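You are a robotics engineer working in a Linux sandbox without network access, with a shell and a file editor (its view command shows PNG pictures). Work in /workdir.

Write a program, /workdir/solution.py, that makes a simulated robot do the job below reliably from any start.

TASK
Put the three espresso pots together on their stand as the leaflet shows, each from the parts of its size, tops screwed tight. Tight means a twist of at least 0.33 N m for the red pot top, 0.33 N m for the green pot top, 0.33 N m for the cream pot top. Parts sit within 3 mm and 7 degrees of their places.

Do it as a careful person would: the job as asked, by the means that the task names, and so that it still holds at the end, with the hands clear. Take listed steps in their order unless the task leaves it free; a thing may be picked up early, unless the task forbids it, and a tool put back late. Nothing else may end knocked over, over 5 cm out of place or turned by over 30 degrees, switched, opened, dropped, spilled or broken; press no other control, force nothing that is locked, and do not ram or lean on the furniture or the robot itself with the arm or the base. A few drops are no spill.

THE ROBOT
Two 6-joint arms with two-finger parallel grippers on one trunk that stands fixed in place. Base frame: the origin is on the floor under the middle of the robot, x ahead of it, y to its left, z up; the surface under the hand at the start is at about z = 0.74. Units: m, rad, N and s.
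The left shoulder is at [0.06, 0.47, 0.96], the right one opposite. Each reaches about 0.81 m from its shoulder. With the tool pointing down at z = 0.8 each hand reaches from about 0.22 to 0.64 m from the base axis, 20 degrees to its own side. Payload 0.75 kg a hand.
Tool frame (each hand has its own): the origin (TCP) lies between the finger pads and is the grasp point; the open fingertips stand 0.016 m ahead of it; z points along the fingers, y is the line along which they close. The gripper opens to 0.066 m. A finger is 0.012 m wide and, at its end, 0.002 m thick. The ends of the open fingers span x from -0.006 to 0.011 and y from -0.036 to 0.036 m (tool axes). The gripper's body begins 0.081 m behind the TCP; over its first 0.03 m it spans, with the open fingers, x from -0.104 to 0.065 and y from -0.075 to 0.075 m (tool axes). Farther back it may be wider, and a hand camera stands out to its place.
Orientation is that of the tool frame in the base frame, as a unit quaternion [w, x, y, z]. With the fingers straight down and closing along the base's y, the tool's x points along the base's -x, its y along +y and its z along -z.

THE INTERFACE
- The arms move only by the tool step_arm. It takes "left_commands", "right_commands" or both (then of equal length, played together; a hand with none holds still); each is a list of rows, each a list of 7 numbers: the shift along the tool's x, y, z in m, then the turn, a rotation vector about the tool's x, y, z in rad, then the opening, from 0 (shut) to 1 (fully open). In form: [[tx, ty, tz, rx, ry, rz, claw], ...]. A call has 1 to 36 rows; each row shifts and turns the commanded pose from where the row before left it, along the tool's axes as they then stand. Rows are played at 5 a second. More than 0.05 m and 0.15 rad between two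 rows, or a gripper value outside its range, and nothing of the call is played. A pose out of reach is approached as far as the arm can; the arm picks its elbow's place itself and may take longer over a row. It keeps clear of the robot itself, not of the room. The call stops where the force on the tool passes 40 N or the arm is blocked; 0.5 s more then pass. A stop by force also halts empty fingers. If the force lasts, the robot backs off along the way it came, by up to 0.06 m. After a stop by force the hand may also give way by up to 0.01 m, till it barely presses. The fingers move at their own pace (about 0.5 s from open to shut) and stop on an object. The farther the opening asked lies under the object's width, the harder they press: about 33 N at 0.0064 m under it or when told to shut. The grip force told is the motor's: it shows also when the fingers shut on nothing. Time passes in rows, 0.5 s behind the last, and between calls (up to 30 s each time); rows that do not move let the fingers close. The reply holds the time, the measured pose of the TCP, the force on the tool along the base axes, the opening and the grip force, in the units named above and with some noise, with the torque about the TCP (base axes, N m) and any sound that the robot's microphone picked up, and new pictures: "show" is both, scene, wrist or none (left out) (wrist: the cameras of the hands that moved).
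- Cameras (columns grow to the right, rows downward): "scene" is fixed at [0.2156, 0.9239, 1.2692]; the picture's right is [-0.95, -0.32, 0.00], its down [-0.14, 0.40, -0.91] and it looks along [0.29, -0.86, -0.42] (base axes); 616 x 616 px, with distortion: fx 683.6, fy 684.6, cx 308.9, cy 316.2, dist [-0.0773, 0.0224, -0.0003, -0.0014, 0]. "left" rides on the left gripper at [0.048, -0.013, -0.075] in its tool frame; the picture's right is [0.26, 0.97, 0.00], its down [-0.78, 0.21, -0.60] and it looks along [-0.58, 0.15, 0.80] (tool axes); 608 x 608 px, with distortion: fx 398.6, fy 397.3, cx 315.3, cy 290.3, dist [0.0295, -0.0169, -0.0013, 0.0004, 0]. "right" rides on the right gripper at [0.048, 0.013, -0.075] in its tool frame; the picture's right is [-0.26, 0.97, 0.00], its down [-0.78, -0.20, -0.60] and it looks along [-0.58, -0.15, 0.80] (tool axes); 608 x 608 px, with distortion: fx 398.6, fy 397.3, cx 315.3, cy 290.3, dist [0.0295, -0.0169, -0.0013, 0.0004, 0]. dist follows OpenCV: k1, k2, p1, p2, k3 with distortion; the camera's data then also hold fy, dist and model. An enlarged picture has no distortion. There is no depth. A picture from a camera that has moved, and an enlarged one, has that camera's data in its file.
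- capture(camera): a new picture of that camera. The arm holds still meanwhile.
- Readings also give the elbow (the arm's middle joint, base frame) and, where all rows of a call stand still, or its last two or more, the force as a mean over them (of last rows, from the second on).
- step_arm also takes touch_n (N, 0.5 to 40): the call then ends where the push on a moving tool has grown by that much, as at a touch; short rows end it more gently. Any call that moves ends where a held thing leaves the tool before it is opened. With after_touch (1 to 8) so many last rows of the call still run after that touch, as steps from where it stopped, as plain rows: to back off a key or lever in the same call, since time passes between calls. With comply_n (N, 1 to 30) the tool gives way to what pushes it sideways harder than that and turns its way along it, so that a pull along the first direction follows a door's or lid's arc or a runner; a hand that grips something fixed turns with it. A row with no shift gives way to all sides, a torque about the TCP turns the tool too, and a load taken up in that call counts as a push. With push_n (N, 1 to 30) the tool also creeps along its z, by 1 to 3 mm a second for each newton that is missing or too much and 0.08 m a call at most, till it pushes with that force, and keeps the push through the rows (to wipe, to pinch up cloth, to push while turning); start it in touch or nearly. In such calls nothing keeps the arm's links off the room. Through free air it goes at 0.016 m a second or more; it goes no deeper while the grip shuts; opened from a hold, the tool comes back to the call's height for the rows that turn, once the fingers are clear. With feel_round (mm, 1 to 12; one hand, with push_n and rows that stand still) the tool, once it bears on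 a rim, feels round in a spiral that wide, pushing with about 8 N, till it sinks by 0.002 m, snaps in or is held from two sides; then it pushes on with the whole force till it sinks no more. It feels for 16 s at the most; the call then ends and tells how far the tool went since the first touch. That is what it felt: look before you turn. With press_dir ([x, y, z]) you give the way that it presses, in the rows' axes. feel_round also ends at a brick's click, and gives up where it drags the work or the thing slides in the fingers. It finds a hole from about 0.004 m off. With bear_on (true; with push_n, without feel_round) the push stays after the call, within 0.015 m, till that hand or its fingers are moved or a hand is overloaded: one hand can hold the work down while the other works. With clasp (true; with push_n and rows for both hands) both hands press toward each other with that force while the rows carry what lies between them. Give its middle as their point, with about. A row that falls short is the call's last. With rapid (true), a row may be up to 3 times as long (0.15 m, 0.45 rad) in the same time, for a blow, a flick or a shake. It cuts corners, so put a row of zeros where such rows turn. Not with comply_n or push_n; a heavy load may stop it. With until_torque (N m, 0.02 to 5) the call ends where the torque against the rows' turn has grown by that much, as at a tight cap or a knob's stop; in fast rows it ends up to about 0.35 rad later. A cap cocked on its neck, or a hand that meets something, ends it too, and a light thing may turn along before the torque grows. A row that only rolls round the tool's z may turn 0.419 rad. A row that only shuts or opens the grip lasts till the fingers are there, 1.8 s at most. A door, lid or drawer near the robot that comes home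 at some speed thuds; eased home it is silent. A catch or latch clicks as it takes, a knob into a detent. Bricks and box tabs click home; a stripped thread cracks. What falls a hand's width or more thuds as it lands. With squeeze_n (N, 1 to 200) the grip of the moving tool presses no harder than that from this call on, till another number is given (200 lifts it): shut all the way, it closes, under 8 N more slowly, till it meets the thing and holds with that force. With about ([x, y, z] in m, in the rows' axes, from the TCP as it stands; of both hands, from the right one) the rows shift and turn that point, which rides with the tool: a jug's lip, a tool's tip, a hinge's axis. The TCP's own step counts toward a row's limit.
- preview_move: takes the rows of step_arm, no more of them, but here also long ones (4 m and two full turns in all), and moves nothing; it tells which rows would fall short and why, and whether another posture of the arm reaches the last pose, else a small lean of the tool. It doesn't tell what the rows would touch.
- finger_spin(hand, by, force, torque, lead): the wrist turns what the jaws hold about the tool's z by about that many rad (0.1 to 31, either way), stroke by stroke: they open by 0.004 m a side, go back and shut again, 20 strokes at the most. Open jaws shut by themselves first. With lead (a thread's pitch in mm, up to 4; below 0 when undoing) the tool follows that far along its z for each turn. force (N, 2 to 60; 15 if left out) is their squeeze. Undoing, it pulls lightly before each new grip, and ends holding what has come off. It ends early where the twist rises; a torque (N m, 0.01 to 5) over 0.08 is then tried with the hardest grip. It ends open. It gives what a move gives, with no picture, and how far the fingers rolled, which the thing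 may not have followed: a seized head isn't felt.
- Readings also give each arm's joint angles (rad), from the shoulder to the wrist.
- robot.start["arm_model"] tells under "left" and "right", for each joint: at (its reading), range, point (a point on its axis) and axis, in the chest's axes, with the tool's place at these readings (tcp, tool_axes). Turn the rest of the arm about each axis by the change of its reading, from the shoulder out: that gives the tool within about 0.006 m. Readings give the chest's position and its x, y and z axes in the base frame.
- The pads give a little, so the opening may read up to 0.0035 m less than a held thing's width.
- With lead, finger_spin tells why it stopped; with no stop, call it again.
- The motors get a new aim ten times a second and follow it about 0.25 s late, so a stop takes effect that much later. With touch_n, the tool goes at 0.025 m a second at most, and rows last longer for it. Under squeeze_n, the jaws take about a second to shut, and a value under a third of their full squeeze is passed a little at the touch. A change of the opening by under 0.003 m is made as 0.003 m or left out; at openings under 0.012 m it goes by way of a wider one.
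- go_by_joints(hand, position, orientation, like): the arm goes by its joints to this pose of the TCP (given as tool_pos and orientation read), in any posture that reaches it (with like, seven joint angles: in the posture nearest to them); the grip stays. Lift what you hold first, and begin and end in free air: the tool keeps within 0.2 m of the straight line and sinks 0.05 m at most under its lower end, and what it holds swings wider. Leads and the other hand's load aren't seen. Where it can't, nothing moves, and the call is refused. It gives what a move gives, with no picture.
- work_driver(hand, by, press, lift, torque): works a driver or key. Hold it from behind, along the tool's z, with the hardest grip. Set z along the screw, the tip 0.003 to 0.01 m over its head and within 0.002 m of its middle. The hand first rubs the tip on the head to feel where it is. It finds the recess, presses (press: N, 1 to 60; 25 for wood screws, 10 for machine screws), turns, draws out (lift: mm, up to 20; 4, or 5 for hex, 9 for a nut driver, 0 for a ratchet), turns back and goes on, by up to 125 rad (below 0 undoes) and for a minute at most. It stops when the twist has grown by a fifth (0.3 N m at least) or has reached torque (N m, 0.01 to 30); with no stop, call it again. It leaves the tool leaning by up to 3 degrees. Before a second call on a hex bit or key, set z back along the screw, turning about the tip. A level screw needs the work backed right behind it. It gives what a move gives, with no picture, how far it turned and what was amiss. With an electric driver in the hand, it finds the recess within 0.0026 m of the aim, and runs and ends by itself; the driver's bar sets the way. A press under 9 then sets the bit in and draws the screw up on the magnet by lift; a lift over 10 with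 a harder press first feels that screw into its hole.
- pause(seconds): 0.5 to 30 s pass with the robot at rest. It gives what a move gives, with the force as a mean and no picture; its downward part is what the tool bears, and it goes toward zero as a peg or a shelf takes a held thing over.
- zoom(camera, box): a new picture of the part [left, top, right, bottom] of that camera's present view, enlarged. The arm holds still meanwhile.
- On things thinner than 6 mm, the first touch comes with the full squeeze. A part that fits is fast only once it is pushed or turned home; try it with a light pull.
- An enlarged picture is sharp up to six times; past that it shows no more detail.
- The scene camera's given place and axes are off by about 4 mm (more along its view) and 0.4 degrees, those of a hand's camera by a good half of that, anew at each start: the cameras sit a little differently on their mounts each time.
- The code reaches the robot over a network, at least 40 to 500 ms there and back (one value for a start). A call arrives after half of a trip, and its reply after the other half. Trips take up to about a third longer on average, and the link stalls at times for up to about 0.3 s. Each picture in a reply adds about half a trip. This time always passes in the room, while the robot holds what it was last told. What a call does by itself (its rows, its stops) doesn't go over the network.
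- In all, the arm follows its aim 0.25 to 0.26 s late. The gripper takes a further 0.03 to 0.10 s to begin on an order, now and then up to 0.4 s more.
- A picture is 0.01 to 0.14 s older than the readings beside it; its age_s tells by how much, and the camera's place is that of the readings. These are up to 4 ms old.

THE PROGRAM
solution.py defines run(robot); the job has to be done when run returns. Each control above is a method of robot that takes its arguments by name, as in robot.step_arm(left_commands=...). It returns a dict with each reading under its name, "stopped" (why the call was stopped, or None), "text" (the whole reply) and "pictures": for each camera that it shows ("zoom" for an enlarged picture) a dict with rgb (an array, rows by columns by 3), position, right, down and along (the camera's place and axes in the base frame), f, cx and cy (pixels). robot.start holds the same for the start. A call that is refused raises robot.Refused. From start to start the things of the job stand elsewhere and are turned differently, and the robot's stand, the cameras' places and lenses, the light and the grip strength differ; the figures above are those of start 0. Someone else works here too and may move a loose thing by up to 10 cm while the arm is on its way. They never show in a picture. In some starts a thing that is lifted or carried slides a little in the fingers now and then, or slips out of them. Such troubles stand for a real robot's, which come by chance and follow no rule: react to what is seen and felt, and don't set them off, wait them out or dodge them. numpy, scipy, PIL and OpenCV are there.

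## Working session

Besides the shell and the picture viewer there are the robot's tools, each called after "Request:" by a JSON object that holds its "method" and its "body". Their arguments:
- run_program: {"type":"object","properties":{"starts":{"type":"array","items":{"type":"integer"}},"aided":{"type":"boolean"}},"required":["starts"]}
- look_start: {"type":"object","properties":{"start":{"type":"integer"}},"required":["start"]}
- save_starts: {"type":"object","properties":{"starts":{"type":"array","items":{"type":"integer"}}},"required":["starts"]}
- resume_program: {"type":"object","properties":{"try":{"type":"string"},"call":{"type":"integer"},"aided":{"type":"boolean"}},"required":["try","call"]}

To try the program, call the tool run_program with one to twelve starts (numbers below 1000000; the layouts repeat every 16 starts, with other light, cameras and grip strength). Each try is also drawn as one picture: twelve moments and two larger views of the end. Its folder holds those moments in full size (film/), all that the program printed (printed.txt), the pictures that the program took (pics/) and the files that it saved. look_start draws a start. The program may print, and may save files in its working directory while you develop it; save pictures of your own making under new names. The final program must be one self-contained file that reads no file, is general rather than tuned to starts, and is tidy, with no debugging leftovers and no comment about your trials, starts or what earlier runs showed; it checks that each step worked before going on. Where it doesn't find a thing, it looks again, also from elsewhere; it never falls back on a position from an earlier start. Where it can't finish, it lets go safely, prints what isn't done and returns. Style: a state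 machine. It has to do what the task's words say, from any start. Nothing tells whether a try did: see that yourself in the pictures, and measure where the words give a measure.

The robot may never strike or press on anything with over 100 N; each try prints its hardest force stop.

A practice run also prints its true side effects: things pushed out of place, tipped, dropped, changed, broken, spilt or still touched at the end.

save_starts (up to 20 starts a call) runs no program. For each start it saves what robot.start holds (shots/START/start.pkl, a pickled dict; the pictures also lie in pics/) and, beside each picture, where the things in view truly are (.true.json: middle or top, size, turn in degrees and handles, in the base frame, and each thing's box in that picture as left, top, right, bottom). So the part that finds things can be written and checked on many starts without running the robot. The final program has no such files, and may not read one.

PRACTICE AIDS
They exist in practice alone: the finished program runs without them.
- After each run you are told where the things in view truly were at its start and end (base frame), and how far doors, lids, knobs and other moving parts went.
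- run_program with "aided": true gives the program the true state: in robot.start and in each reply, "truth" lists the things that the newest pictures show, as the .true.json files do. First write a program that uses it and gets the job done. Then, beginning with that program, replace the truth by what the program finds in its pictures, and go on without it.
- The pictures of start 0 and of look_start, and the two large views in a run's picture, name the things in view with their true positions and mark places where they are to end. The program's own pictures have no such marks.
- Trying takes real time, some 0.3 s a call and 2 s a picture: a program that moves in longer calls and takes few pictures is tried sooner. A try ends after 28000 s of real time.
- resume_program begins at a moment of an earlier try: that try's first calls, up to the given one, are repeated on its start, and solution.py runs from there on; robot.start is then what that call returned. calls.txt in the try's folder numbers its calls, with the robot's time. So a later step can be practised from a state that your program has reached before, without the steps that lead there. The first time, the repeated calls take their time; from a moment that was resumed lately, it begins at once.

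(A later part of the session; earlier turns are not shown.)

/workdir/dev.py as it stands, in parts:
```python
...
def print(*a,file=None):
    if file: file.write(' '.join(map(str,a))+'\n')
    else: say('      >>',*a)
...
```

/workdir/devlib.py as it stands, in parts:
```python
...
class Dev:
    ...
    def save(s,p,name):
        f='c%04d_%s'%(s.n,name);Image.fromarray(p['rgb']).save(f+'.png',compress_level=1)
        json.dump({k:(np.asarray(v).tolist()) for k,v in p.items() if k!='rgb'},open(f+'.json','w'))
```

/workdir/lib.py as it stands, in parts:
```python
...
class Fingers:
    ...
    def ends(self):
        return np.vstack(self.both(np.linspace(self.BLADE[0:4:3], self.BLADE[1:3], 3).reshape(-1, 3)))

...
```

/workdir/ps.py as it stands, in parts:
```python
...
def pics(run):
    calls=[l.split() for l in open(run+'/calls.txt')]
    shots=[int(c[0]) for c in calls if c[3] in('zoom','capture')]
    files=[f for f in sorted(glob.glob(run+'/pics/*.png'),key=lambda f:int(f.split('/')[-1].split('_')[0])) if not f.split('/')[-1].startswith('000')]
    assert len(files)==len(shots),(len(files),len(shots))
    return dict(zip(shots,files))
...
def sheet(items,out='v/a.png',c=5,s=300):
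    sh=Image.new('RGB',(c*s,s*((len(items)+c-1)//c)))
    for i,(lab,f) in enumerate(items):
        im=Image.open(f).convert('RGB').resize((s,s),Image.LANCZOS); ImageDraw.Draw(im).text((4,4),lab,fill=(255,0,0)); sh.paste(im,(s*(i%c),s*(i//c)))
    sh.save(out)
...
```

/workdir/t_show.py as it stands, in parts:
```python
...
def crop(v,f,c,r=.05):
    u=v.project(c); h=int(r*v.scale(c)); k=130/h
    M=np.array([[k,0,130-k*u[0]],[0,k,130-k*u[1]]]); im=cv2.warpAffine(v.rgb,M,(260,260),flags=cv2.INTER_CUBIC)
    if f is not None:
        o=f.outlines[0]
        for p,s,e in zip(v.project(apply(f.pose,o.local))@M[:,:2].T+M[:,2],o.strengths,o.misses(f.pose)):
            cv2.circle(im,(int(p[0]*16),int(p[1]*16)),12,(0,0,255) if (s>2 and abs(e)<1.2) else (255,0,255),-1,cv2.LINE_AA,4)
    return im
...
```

Request:
{"method": "run_program", "body": {"starts": [124,125,126,127,128,129,130,131,132,133,134,135]}}

```text
start 124: the program ran to its end; ended at 1774 s after 974 calls; force stops 0; side effects: none; picture: runs/068_start124/film.png
truly, at the start (base frame, m): pot stand middle [0.51, -0.046, 0.749], turned -92.0 degrees; small pot boiler middle [0.427, 0.228, 0.773], turned 45.0 degrees; small coffee basket middle [0.634, -0.521, 0.763], turned 107.0 degrees; small gasket middle [0.395, -0.345, 0.757], turned -88.0 degrees; small filter disc middle [0.318, -0.435, 0.757], turned -88.0 degrees; red pot lid middle [0.299, -0.056, 0.756], turned -179.0 degrees; medium pot boiler middle [0.561, 0.226, 0.777], turned 101.0 degrees; medium coffee basket middle [0.423, -0.536, 0.767], turned 159.0 degrees; medium gasket middle [0.398, -0.433, 0.757], turned -88.0 degrees; medium filter disc middle [0.313, -0.259, 0.757], turned -88.0 degrees; green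 pot lid middle [0.31, -0.558, 0.756], turned 80.0 degrees; large pot boiler middle [0.303, 0.166, 0.781], turned 84.0 degrees; large coffee basket middle [0.669, -0.396, 0.771], turned -153.0 degrees; large gasket middle [0.393, -0.257, 0.757], turned -88.0 degrees; large filter disc middle [0.315, -0.347, 0.757], turned -88.0 degrees; cream pot lid middle [0.477, -0.343, 0.764], turned -88.0 degrees
truly, at the end (base frame, m): pot stand middle [0.508, -0.047, 0.749], turned -92.0 degrees; small pot boiler middle [0.456, 0.028, 0.777], turned 122.0 degrees; red pot lid middle [0.455, 0.028, 0.867], turned -155.0 degrees; medium pot boiler middle [0.45, -0.112, 0.781], turned -171.0 degrees; green pot lid middle [0.45, -0.111, 0.883], turned 140.0 degrees; large pot boiler middle [0.561, -0.049, 0.785], turned -95.0 degrees; cream pot lid middle [0.562, -0.048, 0.899], turned 26.0 degrees; red pot top middle [0.465, 0.026, 0.825], turned -14.0 degrees; green pot top middle [0.452, -0.121, 0.837], turned -77.0 degrees; cream pot top middle [0.57, -0.045, 0.849], turned 26.0 degrees; funnel board middle [0.437, -0.344, 0.765], turned -88.0 degrees; boiler board middle [0.429, 0.29, 0.744], turned -92.0 degrees
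The small boiler does not sit well.
The small boiler is in its place.
The medium boiler is in its place.
The large boiler is in its place.
The small basket is in its place.
In state carry: the place of the medium basket is not seen
The medium basket is in its place.
The large basket is in its place.
The small gasket is in its place.
The medium gasket is in its place.
The large gasket is in its place.
The small disc is in its place.
The medium disc is in its place.
The large disc is in its place.
The small top is in its place.
The small top has gone down by 5.5 mm, and a twist of 0.50 N m was felt.
The medium top is in its place.
The medium top has gone down by 5.3 mm, and a twist of 0.66 N m was felt.
The large top is in its place.
The large top has gone down by 4.8 mm, and a twist of 0.66 N m was felt.
The small lid is in its place.
The medium lid is not where it was.
The medium lid is in its place.
The large lid is in its place.

start 125: the program ran to its end; ended at 1509 s after 949 calls; force stops 0; side effects: none; picture: runs/068_start125/film.png
truly, at the start (base frame, m): pot stand middle [0.473, 0.022, 0.749], turned -87.0 degrees; small pot boiler middle [0.474, 0.262, 0.773], turned -156.0 degrees; small coffee basket middle [0.569, -0.159, 0.763], turned -37.0 degrees; small gasket middle [0.408, -0.31, 0.757], turned -90.0 degrees; small filter disc middle [0.328, -0.398, 0.757], turned -90.0 degrees; red pot lid middle [0.695, -0.228, 0.756], turned -143.0 degrees; medium pot boiler middle [0.594, 0.216, 0.777], turned 3.0 degrees; medium coffee basket middle [0.493, -0.481, 0.767], turned 132.0 degrees; medium gasket middle [0.408, -0.398, 0.757], turned -90.0 degrees; medium filter disc middle [0.328, -0.222, 0.757], turned -90.0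 degrees; green pot lid middle [0.329, -0.497, 0.756], turned 124.0 degrees; large pot boiler middle [0.313, 0.22, 0.781], turned 168.0 degrees; large coffee basket middle [0.57, -0.398, 0.78], turned -90.0 degrees; large gasket middle [0.408, -0.222, 0.757], turned -90.0 degrees; large filter disc middle [0.328, -0.31, 0.757], turned -90.0 degrees; cream pot lid middle [0.49, -0.31, 0.764], turned -90.0 degrees
truly, at the end (base frame, m): pot stand middle [0.472, 0.024, 0.749], turned -87.0 degrees; small pot boiler middle [0.412, 0.094, 0.777], turned -4.0 degrees; red pot lid middle [0.412, 0.093, 0.867], turned -107.0 degrees; medium pot boiler middle [0.42, -0.047, 0.781], turned -95.0 degrees; large pot boiler middle [0.525, 0.026, 0.785], turned -17.0 degrees; cream pot lid middle [0.525, 0.025, 0.899], turned 20.0 degrees; red pot top middle [0.415, 0.085, 0.825], turned -71.0 degrees; green pot top middle [0.412, -0.043, 0.837], turned 158.0 degrees; cream pot top middle [0.526, 0.017, 0.849], turned -88.0 degrees; boiler board middle [0.456, 0.335, 0.744], turned -89.0 degrees; funnel board middle [0.45, -0.31, 0.765], turned -90.0 degrees
The small boiler is in its place.
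The medium boiler is in its place.
The large boiler is in its place.
The small basket is in its place.
The medium basket is in its place.
The large basket is in its place.
The small gasket is in its place.
The medium gasket is in its place.
The large gasket is in its place.
The small disc is in its place.
The medium disc is in its place.
The large disc is in its place.
The small top is in its place.
The small top has gone down by 6.5 mm, and a twist of 0.42 N m was felt.
The medium top is in its place.
The medium top has gone down by 5.1 mm, and a twist of 0.60 N m was felt.
The large top is in its place.
The large top has gone down by 5.5 mm, and a twist of 0.53 N m was felt.
The small lid is in its place.
The medium lid is in its place.
The large lid is in its place.

start 126: the program ran to its end; ended at 1815 s after 1015 calls; force stops 0; side effects: none; picture: runs/068_start126/film.png
truly, at the start (base frame, m): pot stand middle [0.509, -0.091, 0.749], turned -84.0 degrees; small pot boiler middle [0.504, 0.391, 0.771], turned -49.0 degrees; small coffee basket middle [0.604, -0.296, 0.771], turned -104.0 degrees; small gasket middle [0.408, -0.41, 0.757], turned -90.0 degrees; small filter disc middle [0.328, -0.498, 0.757], turned -90.0 degrees; red pot lid middle [0.303, -0.147, 0.756], turned -71.0 degrees; medium pot boiler middle [0.461, 0.135, 0.777], turned 38.0 degrees; medium coffee basket middle [0.634, -0.485, 0.767], turned 13.0 degrees; medium gasket middle [0.408, -0.498, 0.757], turned -90.0 degrees; medium filter disc middle [0.328, -0.322, 0.757], turned -90.0 degrees; green pot lid middle [0.454, -0.619, 0.756], turned -9.0 degrees; large pot boiler middle [0.35, 0.203, 0.781], turned -179.0 degrees; large coffee basket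 middle [0.628, -0.618, 0.771], turned -113.0 degrees; large gasket middle [0.408, -0.322, 0.757], turned -90.0 degrees; large filter disc middle [0.328, -0.41, 0.757], turned -90.0 degrees; cream pot lid middle [0.49, -0.41, 0.764], turned -90.0 degrees
truly, at the end (base frame, m): pot stand middle [0.508, -0.094, 0.749], turned -84.0 degrees; small pot boiler middle [0.445, -0.03, 0.777], turned 22.0 degrees; small coffee basket middle [0.444, -0.03, 0.783], turned 82.0 degrees; red pot lid middle [0.444, -0.03, 0.867], turned -34.0 degrees; medium pot boiler middle [0.462, -0.168, 0.781], turned 111.0 degrees; green pot lid middle [0.462, -0.168, 0.883], turned 63.0 degrees; large pot boiler middle [0.561, -0.089, 0.785], turned 80.0 degrees; cream pot lid middle [0.561, -0.088, 0.899], turned -127.0 degrees; red pot top middle [0.447, -0.038, 0.825], turned -73.0 degrees; green pot top middle [0.458, -0.176, 0.837], turned -117.0 degrees; cream pot top middle [0.569, -0.092, 0.849], turned -19.0 degrees; funnel board middle [0.449, -0.41, 0.765], turned -90.0 degrees; boiler board middle [0.441, 0.246, 0.744], turned -87.0 degrees
The small boiler is in its place.
The medium boiler is in its place.
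The large boiler is no longer seen.
The large boiler is in its place.
The small basket is in its place.
The medium basket is in its place.
The large basket is in its place.
The small gasket is in its place.
The medium gasket is in its place.
The large gasket is in its place.
The small disc is in its place.
The medium disc is in its place.
The large disc is in its place.
The small top is in its place.
The small top has gone down by 5.1 mm, and a twist of 0.41 N m was felt.
The medium top is in its place.
The medium top has gone down by 5.2 mm, and a twist of 0.56 N m was felt.
The large top is in its place.
The large top has gone down by 5.3 mm, and a twist of 0.60 N m was felt.
The small lid is in its place.
The medium lid is in its place.
The large lid is in its place.

start 127: the program ran to its end; ended at 1802 s after 1021 calls; force stops 0; side effects: none; picture: runs/068_start127/film.png
truly, at the start (base frame, m): pot stand middle [0.419, 0.059, 0.749], turned 2.0 degrees; small pot boiler middle [0.447, 0.285, 0.773], turned 90.0 degrees; small coffee basket middle [0.579, -0.121, 0.771], turned 167.0 degrees; small gasket middle [0.393, -0.245, 0.757], turned -89.0 degrees; small filter disc middle [0.315, -0.334, 0.757], turned -89.0 degrees; red pot lid middle [0.483, -0.104, 0.762], turned 82.0 degrees; medium pot boiler middle [0.559, 0.319, 0.777], turned -28.0 degrees; medium coffee basket middle [0.605, -0.23, 0.767], turned -110.0 degrees; medium gasket middle [0.395, -0.333, 0.757], turned -89.0 degrees; medium filter disc middle [0.311, -0.158, 0.757], turned -89.0 degrees; green pot lid middle [0.708, -0.37, 0.756], turned -148.0 degrees; large pot boiler middle [0.317, 0.246, 0.781], turned 125.0 degrees; large coffee basket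 middle [0.512, -0.451, 0.771], turned -168.0 degrees; large gasket middle [0.391, -0.157, 0.757], turned -89.0 degrees; large filter disc middle [0.313, -0.246, 0.757], turned -89.0 degrees; cream pot lid middle [0.475, -0.244, 0.764], turned -89.0 degrees
truly, at the end (base frame, m): pot stand middle [0.417, 0.06, 0.749], turned 2.0 degrees; small pot boiler middle [0.346, 0.002, 0.777], turned -87.0 degrees; small coffee basket middle [0.346, 0.002, 0.783], turned 48.0 degrees; small gasket middle [0.346, 0.002, 0.805], turned 149.0 degrees; red pot lid middle [0.346, 0.003, 0.867], turned 66.0 degrees; medium pot boiler middle [0.486, 0.009, 0.781], turned 68.0 degrees; medium coffee basket middle [0.486, 0.008, 0.787], turned 90.0 degrees; medium gasket middle [0.486, 0.008, 0.813], turned 38.0 degrees; green pot lid middle [0.486, 0.01, 0.883], turned -106.0 degrees; large pot boiler middle [0.415, 0.115, 0.785], turned -52.0 degrees; large coffee basket middle [0.416, 0.114, 0.791], turned 133.0 degrees; large gasket middle [0.416, 0.114, 0.821], turned 119.0 degrees; cream pot lid middle [0.415, 0.115, 0.899], turned 38.0 degrees; red pot top middle [0.342, -0.007, 0.825], turned -113.0 degrees; green pot top middle [0.494, 0.004, 0.837], turned -34.0 degrees; cream pot top middle [0.412, 0.123, 0.849], turned 110.0 degrees
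The small boiler is in its place.
The medium boiler is in its place.
The large boiler is in its place.
The small basket is in its place.
The medium basket is in its place.
The large basket is in its place.
The small gasket is in its place.
The medium gasket is in its place.
The large gasket is not seen in its place.
The large gasket is not seen in its place.
The large basket is in its place.
The large gasket is in its place.
The small disc is in its place.
The medium disc is in its place.
The large disc is in its place.
The small top is in its place.
The small top has gone down by 5.9 mm, and a twist of 0.55 N m was felt.
The medium top is in its place.
The medium top has gone down by 5.2 mm, and a twist of 0.60 N m was felt.
The large top is in its place.
The large top has gone down by 5.1 mm, and a twist of 0.60 N m was felt.
The small lid is in its place.
The medium lid is in its place.
The large lid is in its place.

start 128: the program ran to its end; ended at 1656 s after 863 calls; force stops 0; side effects: none; picture: runs/068_start128/film.png
truly, at the start (base frame, m): pot stand middle [0.471, -0.042, 0.749], turned -71.0 degrees; small pot boiler middle [0.518, 0.223, 0.773], turned -152.0 degrees; small coffee basket middle [0.712, -0.334, 0.763], turned -54.0 degrees; small gasket middle [0.459, -0.348, 0.757], turned -91.0 degrees; small filter disc middle [0.377, -0.434, 0.757], turned -91.0 degrees; red pot lid middle [0.564, -0.542, 0.756], turned -92.0 degrees; medium pot boiler middle [0.761, 0.249, 0.769], turned 99.0 degrees; medium coffee basket middle [0.712, -0.418, 0.767], turned 77.0 degrees; medium gasket middle [0.457, -0.436, 0.757], turned -91.0 degrees; medium filter disc middle [0.38, -0.258, 0.757], turned -91.0 degrees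; green pot lid middle [0.414, -0.554, 0.756], turned 140.0 degrees; large pot boiler middle [0.358, 0.27, 0.781], turned -4.0 degrees; large coffee basket middle [0.755, -0.571, 0.771], turned 111.0 degrees; large gasket middle [0.46, -0.26, 0.757], turned -91.0 degrees; large filter disc middle [0.379, -0.346, 0.757], turned -91.0 degrees; cream pot lid middle [0.541, -0.349, 0.764], turned -91.0 degrees
truly, at the end (base frame, m): pot stand middle [0.469, -0.042, 0.749], turned -72.0 degrees; small pot boiler middle [0.393, 0.01, 0.777], turned 33.0 degrees; red pot lid middle [0.393, 0.01, 0.867], turned -38.0 degrees; medium pot boiler middle [0.439, -0.123, 0.781], turned -115.0 degrees; large pot boiler middle [0.52, -0.025, 0.785], turned 175.0 degrees; cream pot lid middle [0.52, -0.026, 0.899], turned -5.0 degrees; red pot top middle [0.402, 0.01, 0.825], turned -1.0 degrees; green pot top middle [0.44, -0.132, 0.837], turned -81.0 degrees; cream pot top middle [0.511, -0.024, 0.849], turned 173.0 degrees; funnel board middle [0.501, -0.349, 0.765], turned -91.0 degrees; boiler board middle [0.506, 0.283, 0.744], turned -90.0 degrees
The small boiler is in its place.
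The medium boiler is in its place.
The large boiler is in its place.
The small basket is in its place.
The medium basket is in its place.
The large basket is in its place.
The small gasket is in its place.
In state take: the right arm was stopped: stopped in row 4 (right hand): the held thing left the tool; the commanded pose is now the measured one
The medium gasket is in its place.
The large gasket is in its place.
The small disc is in its place.
The medium disc is in its place.
The large disc is in its place.
The small top is in its place.
The small top has gone down by 6.3 mm, and a twist of 0.43 N m was felt.
The medium top is in its place.
The medium top has gone down by 5.7 mm, and a twist of 0.67 N m was felt.
The large top is in its place.
The large top has gone down by 5.1 mm, and a twist of 0.63 N m was felt.
The small lid is in its place.
The medium lid is in its place.
The large lid is in its place.

start 129: the program ran to its end; ended at 1742 s after 904 calls; force stops 0; side effects: none; picture: runs/068_start129/film.png
truly, at the start (base frame, m): pot stand middle [0.419, 0.131, 0.749], turned -86.0 degrees; small pot boiler middle [0.452, 0.428, 0.773], turned -165.0 degrees; small coffee basket middle [0.583, -0.025, 0.763], turned -112.0 degrees; small gasket middle [0.408, -0.16, 0.757], turned -90.0 degrees; small filter disc middle [0.328, -0.248, 0.757], turned -90.0 degrees; red pot lid middle [0.49, -0.072, 0.764], turned -90.0 degrees; medium pot boiler middle [0.555, 0.395, 0.777], turned -90.0 degrees; medium coffee basket middle [0.542, -0.332, 0.767], turned 104.0 degrees; medium gasket middle [0.408, -0.248, 0.757], turned -90.0 degrees; medium filter disc middle [0.328, -0.072, 0.757], turned -90.0 degrees; green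 pot lid middle [0.698, -0.132, 0.756], turned 84.0 degrees; large pot boiler middle [0.296, 0.357, 0.781], turned 41.0 degrees; large coffee basket middle [0.451, -0.35, 0.771], turned -92.0 degrees; large gasket middle [0.408, -0.072, 0.757], turned -90.0 degrees; large filter disc middle [0.328, -0.16, 0.757], turned -90.0 degrees; cream pot lid middle [0.49, -0.16, 0.764], turned -90.0 degrees
truly, at the end (base frame, m): pot stand middle [0.42, 0.133, 0.749], turned -87.0 degrees; small pot boiler middle [0.36, 0.202, 0.777], turned -25.0 degrees; small coffee basket middle [0.36, 0.202, 0.783], turned 14.0 degrees; red pot lid middle [0.36, 0.201, 0.867], turned -133.0 degrees; medium pot boiler middle [0.371, 0.063, 0.781], turned 42.0 degrees; green pot lid middle [0.371, 0.062, 0.883], turned 136.0 degrees; large pot boiler middle [0.476, 0.137, 0.785], turned -126.0 degrees; cream pot lid middle [0.475, 0.136, 0.899], turned 4.0 degrees; red pot top middle [0.352, 0.205, 0.825], turned 160.0 degrees; green pot top middle [0.373, 0.054, 0.837], turned -81.0 degrees; cream pot top middle [0.473, 0.128, 0.849], turned -105.0 degrees; boiler board middle [0.45, 0.48, 0.744], turned -90.0 degrees; funnel board middle [0.45, -0.16, 0.765], turned -90.0 degrees
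The small boiler is in its place.
The medium boiler is in its place.
The large boiler does not sit well.
The large boiler is in its place.
The small basket is in its place.
The medium basket is in its place.
The large basket is in its place.
In state take: the fingers did not close on the small gasket as they should
The small gasket is in its place.
The medium gasket is in its place.
In state carry: the place of the large gasket is not seen
The large gasket is in its place.
The small disc is in its place.
The medium disc is in its place.
The large disc is in its place.
The small top is in its place.
The small top has gone down by 6.2 mm, and a twist of 0.60 N m was felt.
The medium top is in its place.
The medium top has gone down by 5.7 mm, and a twist of 0.49 N m was felt.
The large top is in its place.
The large top has gone down by 5.2 mm, and a twist of 0.72 N m was felt.
The small lid is in its place.
The medium lid is in its place.
The large lid is in its place.

start 130: the program ran to its end; ended at 1469 s after 878 calls; force stops 0; side effects: none; picture: runs/068_start130/film.png
truly, at the start (base frame, m): pot stand middle [0.449, 0.027, 0.749], turned -26.0 degrees; small pot boiler middle [0.785, 0.303, 0.765], turned 101.0 degrees; small coffee basket middle [0.661, -0.317, 0.763], turned 37.0 degrees; small gasket middle [0.396, -0.289, 0.757], turned -94.0 degrees; small filter disc middle [0.31, -0.371, 0.757], turned -94.0 degrees; red pot lid middle [0.503, -0.199, 0.764], turned -164.0 degrees; medium pot boiler middle [0.553, 0.332, 0.777], turned 174.0 degrees; medium coffee basket middle [0.558, -0.3, 0.777], turned -94.0 degrees; medium gasket middle [0.39, -0.376, 0.757], turned -94.0 degrees; medium filter disc middle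 [0.323, -0.195, 0.757], turned -94.0 degrees; green pot lid middle [0.696, -0.536, 0.756], turned -64.0 degrees; large pot boiler middle [0.377, 0.282, 0.781], turned 1.0 degrees; large coffee basket middle [0.514, -0.535, 0.771], turned -150.0 degrees; large gasket middle [0.403, -0.201, 0.757], turned -94.0 degrees; large filter disc middle [0.317, -0.283, 0.757], turned -94.0 degrees; cream pot lid middle [0.478, -0.294, 0.764], turned -94.0 degrees
truly, at the end (base frame, m): pot stand middle [0.447, 0.027, 0.749], turned -26.0 degrees; small pot boiler middle [0.359, 0.009, 0.777], turned 119.0 degrees; small coffee basket middle [0.359, 0.009, 0.783], turned 73.0 degrees; small gasket middle [0.366, -0.025, 0.773], turned -26.0 degrees; small filter disc middle [0.304, -0.109, 0.742], turned 100.0 degrees; red pot lid middle [0.501, -0.2, 0.764], turned -163.0 degrees; medium pot boiler middle [0.483, -0.052, 0.781], turned -32.0 degrees; medium coffee basket middle [0.483, -0.052, 0.787], turned -179.0 degrees; medium gasket middle [0.483, -0.052, 0.813], turned -124.0 degrees; green pot lid middle [0.484, -0.051, 0.883], turned -9.0 degrees; large pot boiler middle [0.471, 0.077, 0.785], turned -120.0 degrees; large coffee basket middle [0.472, 0.078, 0.791], turned 104.0 degrees; large gasket middle [0.471, 0.078, 0.821], turned -115.0 degrees; cream pot lid middle [0.472, 0.077, 0.899], turned 4.0 degrees; red pot top middle [0.292, 0.422, 0.779], turned 44.0 degrees; green pot top middle [0.492, -0.053, 0.837], turned -10.0 degrees
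The small boiler is in its place.
The medium boiler is in its place.
The large boiler is in its place.
The small basket is in its place.
The medium basket is in its place.
The large basket is in its place.
The small gasket is in its place.
The medium gasket is in its place.
The large gasket is in its place.
The small disc is not seen in its place.
The small disc is not seen in its place.
The small gasket is not seen in its place.
The small gasket is not seen in its place.
The small gasket is not seen in its place.
The small basket is in its place.
The small gasket is not seen in its place.
The small gasket is not seen in its place.
The small gasket is not seen in its place.
The medium disc is in its place.
The large disc is in its place.
The medium top is in its place.
The medium top has gone down by 5.3 mm, and a twist of 0.43 N m was felt.
The large top is in its place.
The large top has gone down by 5.2 mm, and a twist of 0.58 N m was felt.
The medium lid is in its place.
The large lid is in its place.
Not done: the small gasket is not in its place.
Not done: the small disc is not in its place.
Not done: the small top is not in its place.
Not done: the small lid is not in its place.

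start 131: the program ran to its end; ended at 1557 s after 1060 calls; force stops 0; side effects: none; picture: runs/068_start131/film.png
truly, at the start (base frame, m): pot stand middle [0.475, 0.012, 0.749], turned 176.0 degrees; small pot boiler middle [0.402, 0.219, 0.773], turned 91.0 degrees; small coffee basket middle [0.312, -0.188, 0.763], turned 176.0 degrees; small gasket middle [0.408, -0.36, 0.757], turned -90.0 degrees; small filter disc middle [0.328, -0.448, 0.757], turned -90.0 degrees; red pot lid middle [0.286, -0.056, 0.756], turned 70.0 degrees; medium pot boiler middle [0.647, 0.209, 0.769], turned -113.0 degrees; medium coffee basket middle [0.627, -0.371, 0.767], turned 170.0 degrees; medium gasket middle [0.408, -0.448, 0.757], turned -90.0 degrees; medium filter disc middle [0.328, -0.272, 0.757], turned -90.0 degrees; green pot lid middle [0.505, -0.574, 0.756], turned -41.0 degrees; large pot boiler middle [0.296, 0.226, 0.781], turned 36.0 degrees; large coffee basket middle [0.57, -0.448, 0.78], turned -90.0 degrees; large gasket middle [0.408, -0.272, 0.757], turned -90.0 degrees; large filter disc middle [0.328, -0.36, 0.757], turned -90.0 degrees; cream pot lid middle [0.49, -0.36, 0.764], turned -90.0 degrees
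truly, at the end (base frame, m): pot stand middle [0.474, 0.012, 0.749], turned 176.0 degrees; small pot boiler middle [0.55, 0.063, 0.777], turned 117.0 degrees; red pot lid middle [0.549, 0.063, 0.867], turned 134.0 degrees; medium pot boiler middle [0.41, 0.072, 0.781], turned 58.0 degrees; green pot lid middle [0.41, 0.072, 0.883], turned -33.0 degrees; large pot boiler middle [0.469, -0.043, 0.785], turned -103.0 degrees; cream pot lid middle [0.468, -0.042, 0.899], turned -28.0 degrees; red pot top middle [0.54, 0.065, 0.825], turned 169.0 degrees; green pot top middle [0.403, 0.066, 0.837], turned -141.0 degrees; cream pot top middle [0.467, -0.052, 0.849], turned -100.0 degrees; funnel board middle [0.45, -0.36, 0.765], turned -90.0 degrees; boiler board middle [0.445, 0.299, 0.744], turned -89.0 degrees
The small boiler is in its place.
The medium boiler is in its place.
The large boiler is in its place.
The small basket is in its place.
The medium basket is in its place.
The large basket is in its place.
The small gasket is in its place.
The medium gasket is in its place.
The large gasket is in its place.
The small disc is in its place.
The medium disc is in its place.
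The large disc is in its place.
The small top is in its place.
The small top has gone down by 5.2 mm, and a twist of 0.39 N m was felt.
The medium top is in its place.
The medium top has gone down by 5.6 mm, and a twist of 0.56 N m was felt.
The large top is in its place.
The large top has gone down by 5.9 mm, and a twist of 0.69 N m was felt.
The small lid is in its place.
The medium lid is in its place.
The large lid is in its place.

start 132: the program ran to its end; ended at 1749 s after 1112 calls; force stops 0; side effects: none; picture: runs/068_start132/film.png
truly, at the start (base frame, m): pot stand middle [0.475, -0.082, 0.749], turned 2.0 degrees; small pot boiler middle [0.523, 0.1, 0.765], turned -14.0 degrees; small coffee basket middle [0.642, -0.295, 0.763], turned 116.0 degrees; small gasket middle [0.408, -0.36, 0.757], turned -90.0 degrees; small filter disc middle [0.328, -0.448, 0.757], turned -90.0 degrees; red pot lid middle [0.72, -0.384, 0.756], turned -50.0 degrees; medium pot boiler middle [0.701, 0.246, 0.769], turned -121.0 degrees; medium coffee basket middle [0.454, -0.537, 0.767], turned -38.0 degrees; medium gasket middle [0.408, -0.448, 0.757], turned -90.0 degrees; medium filter disc middle [0.328, -0.272, 0.757], turned -90.0 degrees; green pot lid middle [0.49, -0.448, 0.764], turned -90.0 degrees; large pot boiler middle [0.295, 0.089, 0.773], turned 1.0 degrees; large coffee basket middle [0.644, -0.54, 0.771], turned -9.0 degrees; large gasket middle [0.408, -0.272, 0.757], turned -90.0 degrees; large filter disc middle [0.328, -0.36, 0.757], turned -90.0 degrees; cream pot lid middle [0.49, -0.36, 0.764], turned -90.0 degrees
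truly, at the end (base frame, m): pot stand middle [0.478, -0.084, 0.749], turned 1.0 degrees; small pot boiler middle [0.406, -0.141, 0.777], turned -162.0 degrees; red pot lid middle [0.407, -0.141, 0.867], turned -51.0 degrees; medium pot boiler middle [0.546, -0.136, 0.781], turned 122.0 degrees; green pot lid middle [0.545, -0.136, 0.883], turned -17.0 degrees; large pot boiler middle [0.475, -0.03, 0.785], turned -99.0 degrees; cream pot lid middle [0.475, -0.031, 0.899], turned -112.0 degrees; red pot top middle [0.4, -0.134, 0.825], turned 129.0 degrees; green pot top middle [0.546, -0.145, 0.837], turned -88.0 degrees; cream pot top middle [0.478, -0.039, 0.849], turned -74.0 degrees; funnel board middle [0.449, -0.36, 0.765], turned -90.0 degrees; boiler board middle [0.439, 0.284, 0.744], turned -90.0 degrees
The small boiler is in its place.
The medium boiler is in its place.
The large boiler is in its place.
The small basket is in its place.
The medium basket is in its place.
The large basket is in its place.
The small gasket is in its place.
The medium gasket is in its place.
The large gasket is in its place.
The small disc is in its place.
The medium disc is in its place.
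The large disc is in its place.
The small top is in its place.
The small top has gone down by 5.3 mm, and a twist of 0.62 N m was felt.
In state carry: the medium top is not seen well in the fingers
The medium top is in its place.
The medium top has gone down by 5.5 mm, and a twist of 0.48 N m was felt.
The large top is not seen in its place.
The large top is not seen in its place.
In state carry: the large top is not seen well in the fingers
In state carry: the large top is not seen well in the fingers
The large top is not where it was.
The large top is not seen in its place.
In state lower: the large top is not seen well in the fingers
The large disc is in its place.
The large top is in its place.
The large top has gone down by 5.0 mm, and a twist of 0.56 N m was felt.
The small lid is in its place.
The medium lid is in its place.
The large lid is in its place.

start 133: the program ran to its end; ended at 1739 s after 936 calls; force stops 0; side effects: none; picture: runs/068_start133/film.png
truly, at the start (base frame, m): pot stand middle [0.474, 0.048, 0.749], turned -95.0 degrees; small pot boiler middle [0.465, 0.283, 0.773], turned -66.0 degrees; small coffee basket middle [0.651, -0.269, 0.763], turned -38.0 degrees; small gasket middle [0.408, -0.26, 0.757], turned -90.0 degrees; small filter disc middle [0.328, -0.348, 0.757], turned -90.0 degrees; red pot lid middle [0.529, -0.399, 0.763], turned 79.0 degrees; medium pot boiler middle [0.578, 0.263, 0.775], turned -101.0 degrees; medium coffee basket middle [0.557, -0.128, 0.759], turned 1.0 degrees; medium gasket middle [0.408, -0.348, 0.757], turned -90.0 degrees; medium filter disc middle [0.328, -0.172, 0.757], turned -90.0 degrees; green pot lid middle [0.338, -0.447, 0.756], turned 111.0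 degrees; large pot boiler middle [0.315, 0.302, 0.781], turned 145.0 degrees; large coffee basket middle [0.747, -0.334, 0.771], turned -179.0 degrees; large gasket middle [0.408, -0.172, 0.757], turned -90.0 degrees; large filter disc middle [0.328, -0.26, 0.757], turned -90.0 degrees; cream pot lid middle [0.49, -0.26, 0.764], turned -90.0 degrees
truly, at the end (base frame, m): pot stand middle [0.474, 0.049, 0.749], turned -96.0 degrees; small pot boiler middle [0.426, 0.127, 0.777], turned 100.0 degrees; red pot lid middle [0.427, 0.128, 0.867], turned 173.0 degrees; medium pot boiler middle [0.415, -0.014, 0.781], turned 143.0 degrees; green pot lid middle [0.415, -0.015, 0.883], turned -157.0 degrees; large pot boiler middle [0.528, 0.045, 0.785], turned 143.0 degrees; cream pot lid middle [0.527, 0.044, 0.899], turned 19.0 degrees; red pot top middle [0.422, 0.119, 0.825], turned -115.0 degrees; green pot top middle [0.42, -0.006, 0.837], turned 60.0 degrees; cream pot top middle [0.528, 0.036, 0.849], turned -91.0 degrees; boiler board middle [0.454, 0.395, 0.744], turned -84.0 degrees; funnel board middle [0.449, -0.259, 0.765], turned -90.0 degrees
The small boiler is in its place.
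The medium boiler is in its place.
The large boiler is in its place.
The small basket is in its place.
The medium basket is in its place.
The large basket is in its place.
The small gasket is in its place.
The medium gasket is in its place.
The large gasket is in its place.
The small disc is in its place.
The medium disc is in its place.
The large disc is in its place.
The small top is in its place.
The small top has gone down by 5.7 mm, and a twist of 0.63 N m was felt.
The medium top is not where it was.
The medium top is in its place.
The medium top has gone down by 5.4 mm, and a twist of 0.53 N m was felt.
The large top is in its place.
The large top has gone down by 3.9 mm, and a twist of 0.59 N m was felt.
The small lid is in its place.
The medium lid is in its place.
The large lid is in its place.

start 134: the program ran to its end; ended at 2019 s after 1214 calls; force stops 0; side effects: none; picture: runs/068_start134/film.png
truly, at the start (base frame, m): pot stand middle [0.556, -0.052, 0.749], turned 94.0 degrees; small pot boiler middle [0.497, 0.152, 0.773], turned -92.0 degrees; small coffee basket middle [0.704, -0.402, 0.763], turned 66.0 degrees; small gasket middle [0.458, -0.41, 0.757], turned -90.0 degrees; small filter disc middle [0.378, -0.498, 0.757], turned -90.0 degrees; red pot lid middle [0.54, -0.322, 0.764], turned -90.0 degrees; medium pot boiler middle [0.598, 0.166, 0.777], turned 63.0 degrees; medium coffee basket middle [0.62, -0.41, 0.777], turned -90.0 degrees; medium gasket middle [0.458, -0.498, 0.757], turned -90.0 degrees; medium filter disc middle [0.378, -0.322, 0.757], turned -90.0 degrees; green pot lid middle [0.637, -0.632, 0.756], turned 87.0 degrees; large pot boiler middle [0.377, 0.177, 0.781], turned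 -178.0 degrees; large coffee basket middle [0.439, -0.61, 0.771], turned -132.0 degrees; large gasket middle [0.458, -0.322, 0.757], turned -90.0 degrees; large filter disc middle [0.378, -0.41, 0.757], turned -90.0 degrees; cream pot lid middle [0.54, -0.41, 0.764], turned -90.0 degrees
truly, at the end (base frame, m): pot stand middle [0.556, -0.052, 0.749], turned 93.0 degrees; small pot boiler middle [0.615, -0.12, 0.777], turned -36.0 degrees; red pot lid middle [0.616, -0.12, 0.867], turned -1.0 degrees; medium pot boiler middle [0.606, 0.02, 0.781], turned -59.0 degrees; green pot lid middle [0.606, 0.02, 0.883], turned 122.0 degrees; large pot boiler middle [0.5, -0.056, 0.785], turned 36.0 degrees; cream pot lid middle [0.501, -0.055, 0.899], turned -31.0 degrees; red pot top middle [0.608, -0.125, 0.825], turned -146.0 degrees; green pot top middle [0.607, 0.029, 0.837], turned 86.0 degrees; cream pot top middle [0.508, -0.061, 0.849], turned -34.0 degrees; funnel board middle [0.499, -0.408, 0.765], turned -90.0 degrees; boiler board middle [0.511, 0.236, 0.744], turned -92.0 degrees
The small boiler is in its place.
The medium boiler is in its place.
The large boiler is in its place.
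The small basket is in its place.
The medium basket is in its place.
The large basket is in its place.
The small gasket is in its place.
The medium gasket is in its place.
The large gasket is in its place.
The small disc is in its place.
The medium disc is in its place.
The large disc is in its place.
The small top is in its place.
The small top has gone down by 4.9 mm, and a twist of 0.38 N m was felt.
The medium top is in its place.
The medium top has gone down by 5.1 mm, and a twist of 0.42 N m was felt.
The large top is in its place.
The large top has gone down by 5.4 mm, and a twist of 0.65 N m was felt.
The small lid is in its place.
The medium lid is in its place.
The large lid does not sit well.
The large lid is in its place.

start 135: the program ran to its end; ended at 1950 s after 1161 calls; force stops 0; side effects: none; picture: runs/068_start135/film.png
truly, at the start (base frame, m): pot stand middle [0.587, 0.068, 0.749], turned -70.0 degrees; small pot boiler middle [0.549, 0.275, 0.773], turned -168.0 degrees; small coffee basket middle [0.754, -0.205, 0.763], turned 137.0 degrees; small gasket middle [0.508, -0.26, 0.757], turned -90.0 degrees; small filter disc middle [0.428, -0.348, 0.757], turned -90.0 degrees; red pot lid middle [0.59, -0.172, 0.764], turned -90.0 degrees; medium pot boiler middle [0.647, 0.305, 0.777], turned -96.0 degrees; medium coffee basket middle [0.746, -0.285, 0.767], turned 83.0 degrees; medium gasket middle [0.508, -0.348, 0.757], turned -90.0 degrees; medium filter disc middle [0.428, -0.172, 0.757], turned -90.0 degrees; green pot lid middle [0.495, -0.463, 0.756], turned 25.0 degrees; large pot boiler middle [0.422, 0.36, 0.781], turned 70.0 degrees; large coffee basket middle [0.732, -0.462, 0.771], turned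 -20.0 degrees; large gasket middle [0.508, -0.172, 0.757], turned -90.0 degrees; large filter disc middle [0.428, -0.26, 0.757], turned -90.0 degrees; cream pot lid middle [0.59, -0.26, 0.764], turned -90.0 degrees
truly, at the end (base frame, m): pot stand middle [0.585, 0.07, 0.749], turned -71.0 degrees; small pot boiler middle [0.508, 0.12, 0.777], turned -23.0 degrees; red pot lid middle [0.508, 0.121, 0.867], turned -16.0 degrees; medium pot boiler middle [0.556, -0.011, 0.781], turned 74.0 degrees; green pot lid middle [0.555, -0.01, 0.883], turned 146.0 degrees; large pot boiler middle [0.635, 0.088, 0.785], turned 82.0 degrees; cream pot lid middle [0.635, 0.087, 0.899], turned -97.0 degrees; red pot top middle [0.517, 0.118, 0.825], turned -16.0 degrees; green pot top middle [0.559, -0.02, 0.837], turned -70.0 degrees; cream pot top middle [0.636, 0.098, 0.849], turned 84.0 degrees; boiler board middle [0.552, 0.401, 0.744], turned -96.0 degrees; funnel board middle [0.55, -0.26, 0.765], turned -90.0 degrees
The small boiler is in its place.
The medium boiler is in its place.
The large boiler is in its place.
The small basket is in its place.
The medium basket is in its place.
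The large basket is in its place.
The small gasket is in its place.
The medium gasket is in its place.
The large gasket is in its place.
The small disc is in its place.
The medium disc is in its place.
The large disc is in its place.
The small top is in its place.
The small top has gone down by 5.0 mm, and a twist of 0.48 N m was felt.
The medium top is in its place.
The medium top has gone down by 4.8 mm, and a twist of 0.40 N m was felt.
The large top is in its place.
The large top has gone down by 4.8 mm, and a twist of 0.56 N m was felt.
The small lid is in its place.
The medium lid is in its place.
The large lid is in its place.
```

```bash
cd /workdir && ls runs/068_start130/ runs/068_start130/film | head -50; python3 -c "
from PIL import Image
print(Image.open('runs/068_start130/film.png').size)"; cat ps.py
```

```text
runs/068_start130/:
calls.txt
film
film.png
pics
printed.txt
solution.py

runs/068_start130/film:
00_0s.png
01_41s.png
02_98s.png
03_171s.png
04_240s.png
05_337s.png
06_522s.png
07_715s.png
08_901s.png
09_1052s.png
10_1298s.png
11_1469s.png
(1280, 1000)
"""ps.py RUN call call ... : the pictures that a tidy run took at (or after) these calls"""
import sys,glob
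from PIL import Image, ImageDraw
def pics(run):
    calls=[l.split() for l in open(run+'/calls.txt')]
    shots=[int(c[0]) for c in calls if c[3] in('zoom','capture')]
    files=[f for f in sorted(glob.glob(run+'/pics/*.png'),key=lambda f:int(f.split('/')[-1].split('_')[0])) if not f.split('/')[-1].startswith('000')]
    assert len(files)==len(shots),(len(files),len(shots))
    return dict(zip(shots,files))
def pauses(run): return [int(l.split()[0]) for l in open(run+'/calls.txt') if 'pause' in l]
def sheet(items,out='v/a.png',c=5,s=300):
    sh=Image.new('RGB',(c*s,s*((len(items)+c-1)//c)))
    for i,(lab,f) in enumerate(items):
        im=Image.open(f).convert('RGB').resize((s,s),Image.LANCZOS); ImageDraw.Draw(im).text((4,4),lab,fill=(255,0,0)); sh.paste(im,(s*(i%c),s*(i//c)))
    sh.save(out)
if __name__=='__main__':
    items=[]
    for a in sys.argv[1:]:
        if '_' in a: run='runs/'+a; P=pics(run); continue
        n=min(k for k in P if k>=int(a)); items.append((run[5:]+' %d'%n,P[n]))
    sheet(items)
```

View /workdir/runs/068_start130/film.png

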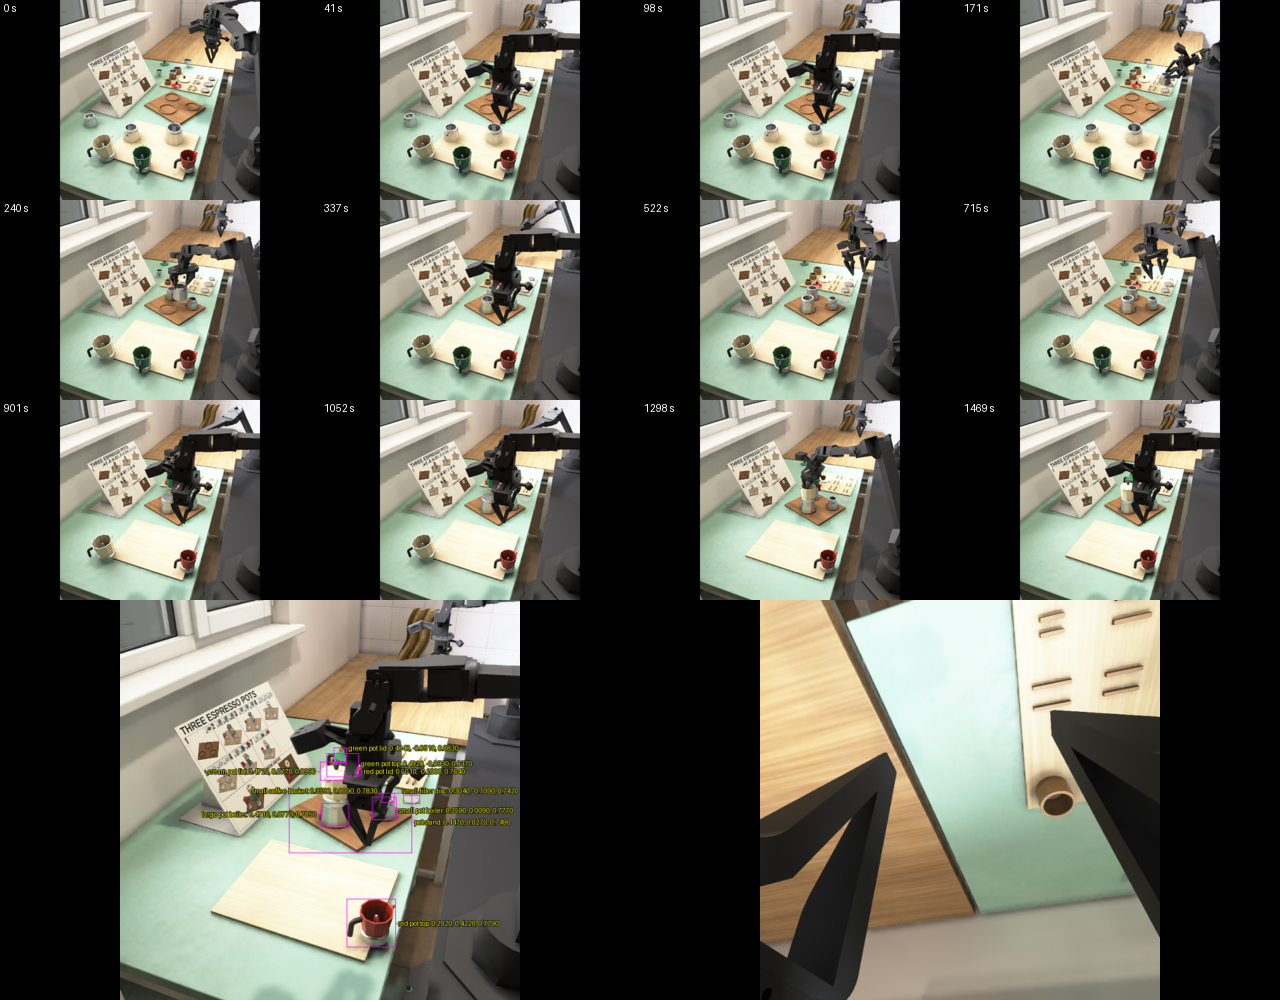

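```bash
cd /workdir && python3 - <<'EOF'
from PIL import Image, ImageDraw
import glob
sh=Image.new('RGB',(4*400,3*400))
for i,k in enumerate(range(124,136)):
    f=sorted(glob.glob(f'runs/068_start{k}/film/11_*'))[0]
    im=Image.open(f).convert('RGB'); w=im.size[0]
    im=im.crop((int(w*0.25),int(w*0.22),int(w*0.85),int(w*0.82))).resize((400,400),Image.LANCZOS)
    ImageDraw.Draw(im).text((4,4),str(k),fill=(255,0,0)); sh.paste(im,(400*(i%4),400*(i//4)))
sh.save('v/ends.png')
import ps
items=[]
for k in range(124,136):
    P=ps.pics(f'runs/068_start{k}')
    for n in sorted(P)[-3:]: items.append((f'{k} {n}',P[n]))
ps.sheet(items,'v/last.png',c=9,s=200)
EOF
awk '$4=="zoom"||$4=="capture"{print $1,$2,$3,$4}' runs/068_start130/calls.txt | awk '$2>500 && $2<900' | tr '\n' ';'; head -3 runs/068_start130/calls.txt
```

```text
321 502.1 s capture;324 509.5 s capture;326 511.7 s capture;328 514.2 s zoom;330 516.8 s zoom;332 520.3 s capture;334 522.5 s capture;337 530.1 s capture;339 543.1 s zoom;341 547.2 s capture;344 554.6 s capture;346 556.6 s capture;348 567.9 s zoom;350 570.7 s capture;352 573.2 s capture;354 575.6 s capture;356 577.9 s capture;358 580.7 s capture;360 582.6 s capture;362 585.2 s capture;364 587.5 s capture;366 589.5 s capture;368 592.0 s capture;371 598.9 s capture;373 601.4 s capture;375 604.1 s capture;377 606.5 s capture;379 609.2 s capture;381 611.4 s capture;383 613.9 s capture;385 616.5 s capture;387 618.6 s capture;389 621.2 s capture;391 644.9 s capture;393 647.4 s capture;395 650.1 s capture;397 652.7 s capture;399 655.4 s capture;401 657.6 s capture;403 660.2 s capture;405 663.0 s capture;407 665.1 s capture;409 667.7 s capture;412 674.3 s capture;414 676.8 s capture;416 679.2 s capture;418 681.5 s capture;420 684.3 s capture;422 686.4 s capture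;424 689.0 s capture;426 690.9 s capture;428 693.1 s capture;430 695.0 s capture;432 709.3 s zoom;434 712.0 s zoom;436 715.6 s capture;439 723.0 s capture;441 725.0 s capture;443 738.0 s zoom;445 742.1 s capture;448 749.5 s capture;450 751.7 s capture;453 768.9 s zoom;461 780.7 s zoom;462 781.0 s zoom;464 783.7 s zoom;471 790.5 s zoom;473 795.6 s zoom;480 809.5 s zoom;481 809.8 s zoom;483 812.5 s zoom;493 822.2 s zoom;496 830.9 s zoom;498 835.8 s zoom;500 839.0 s zoom;510 855.6 s zoom;512 857.6 s zoom;531 875.8 s zoom;534 884.2 s zoom;1 1.4 s go_by_joints
2 4.8 s step_arm
3 5.0 s capture
```

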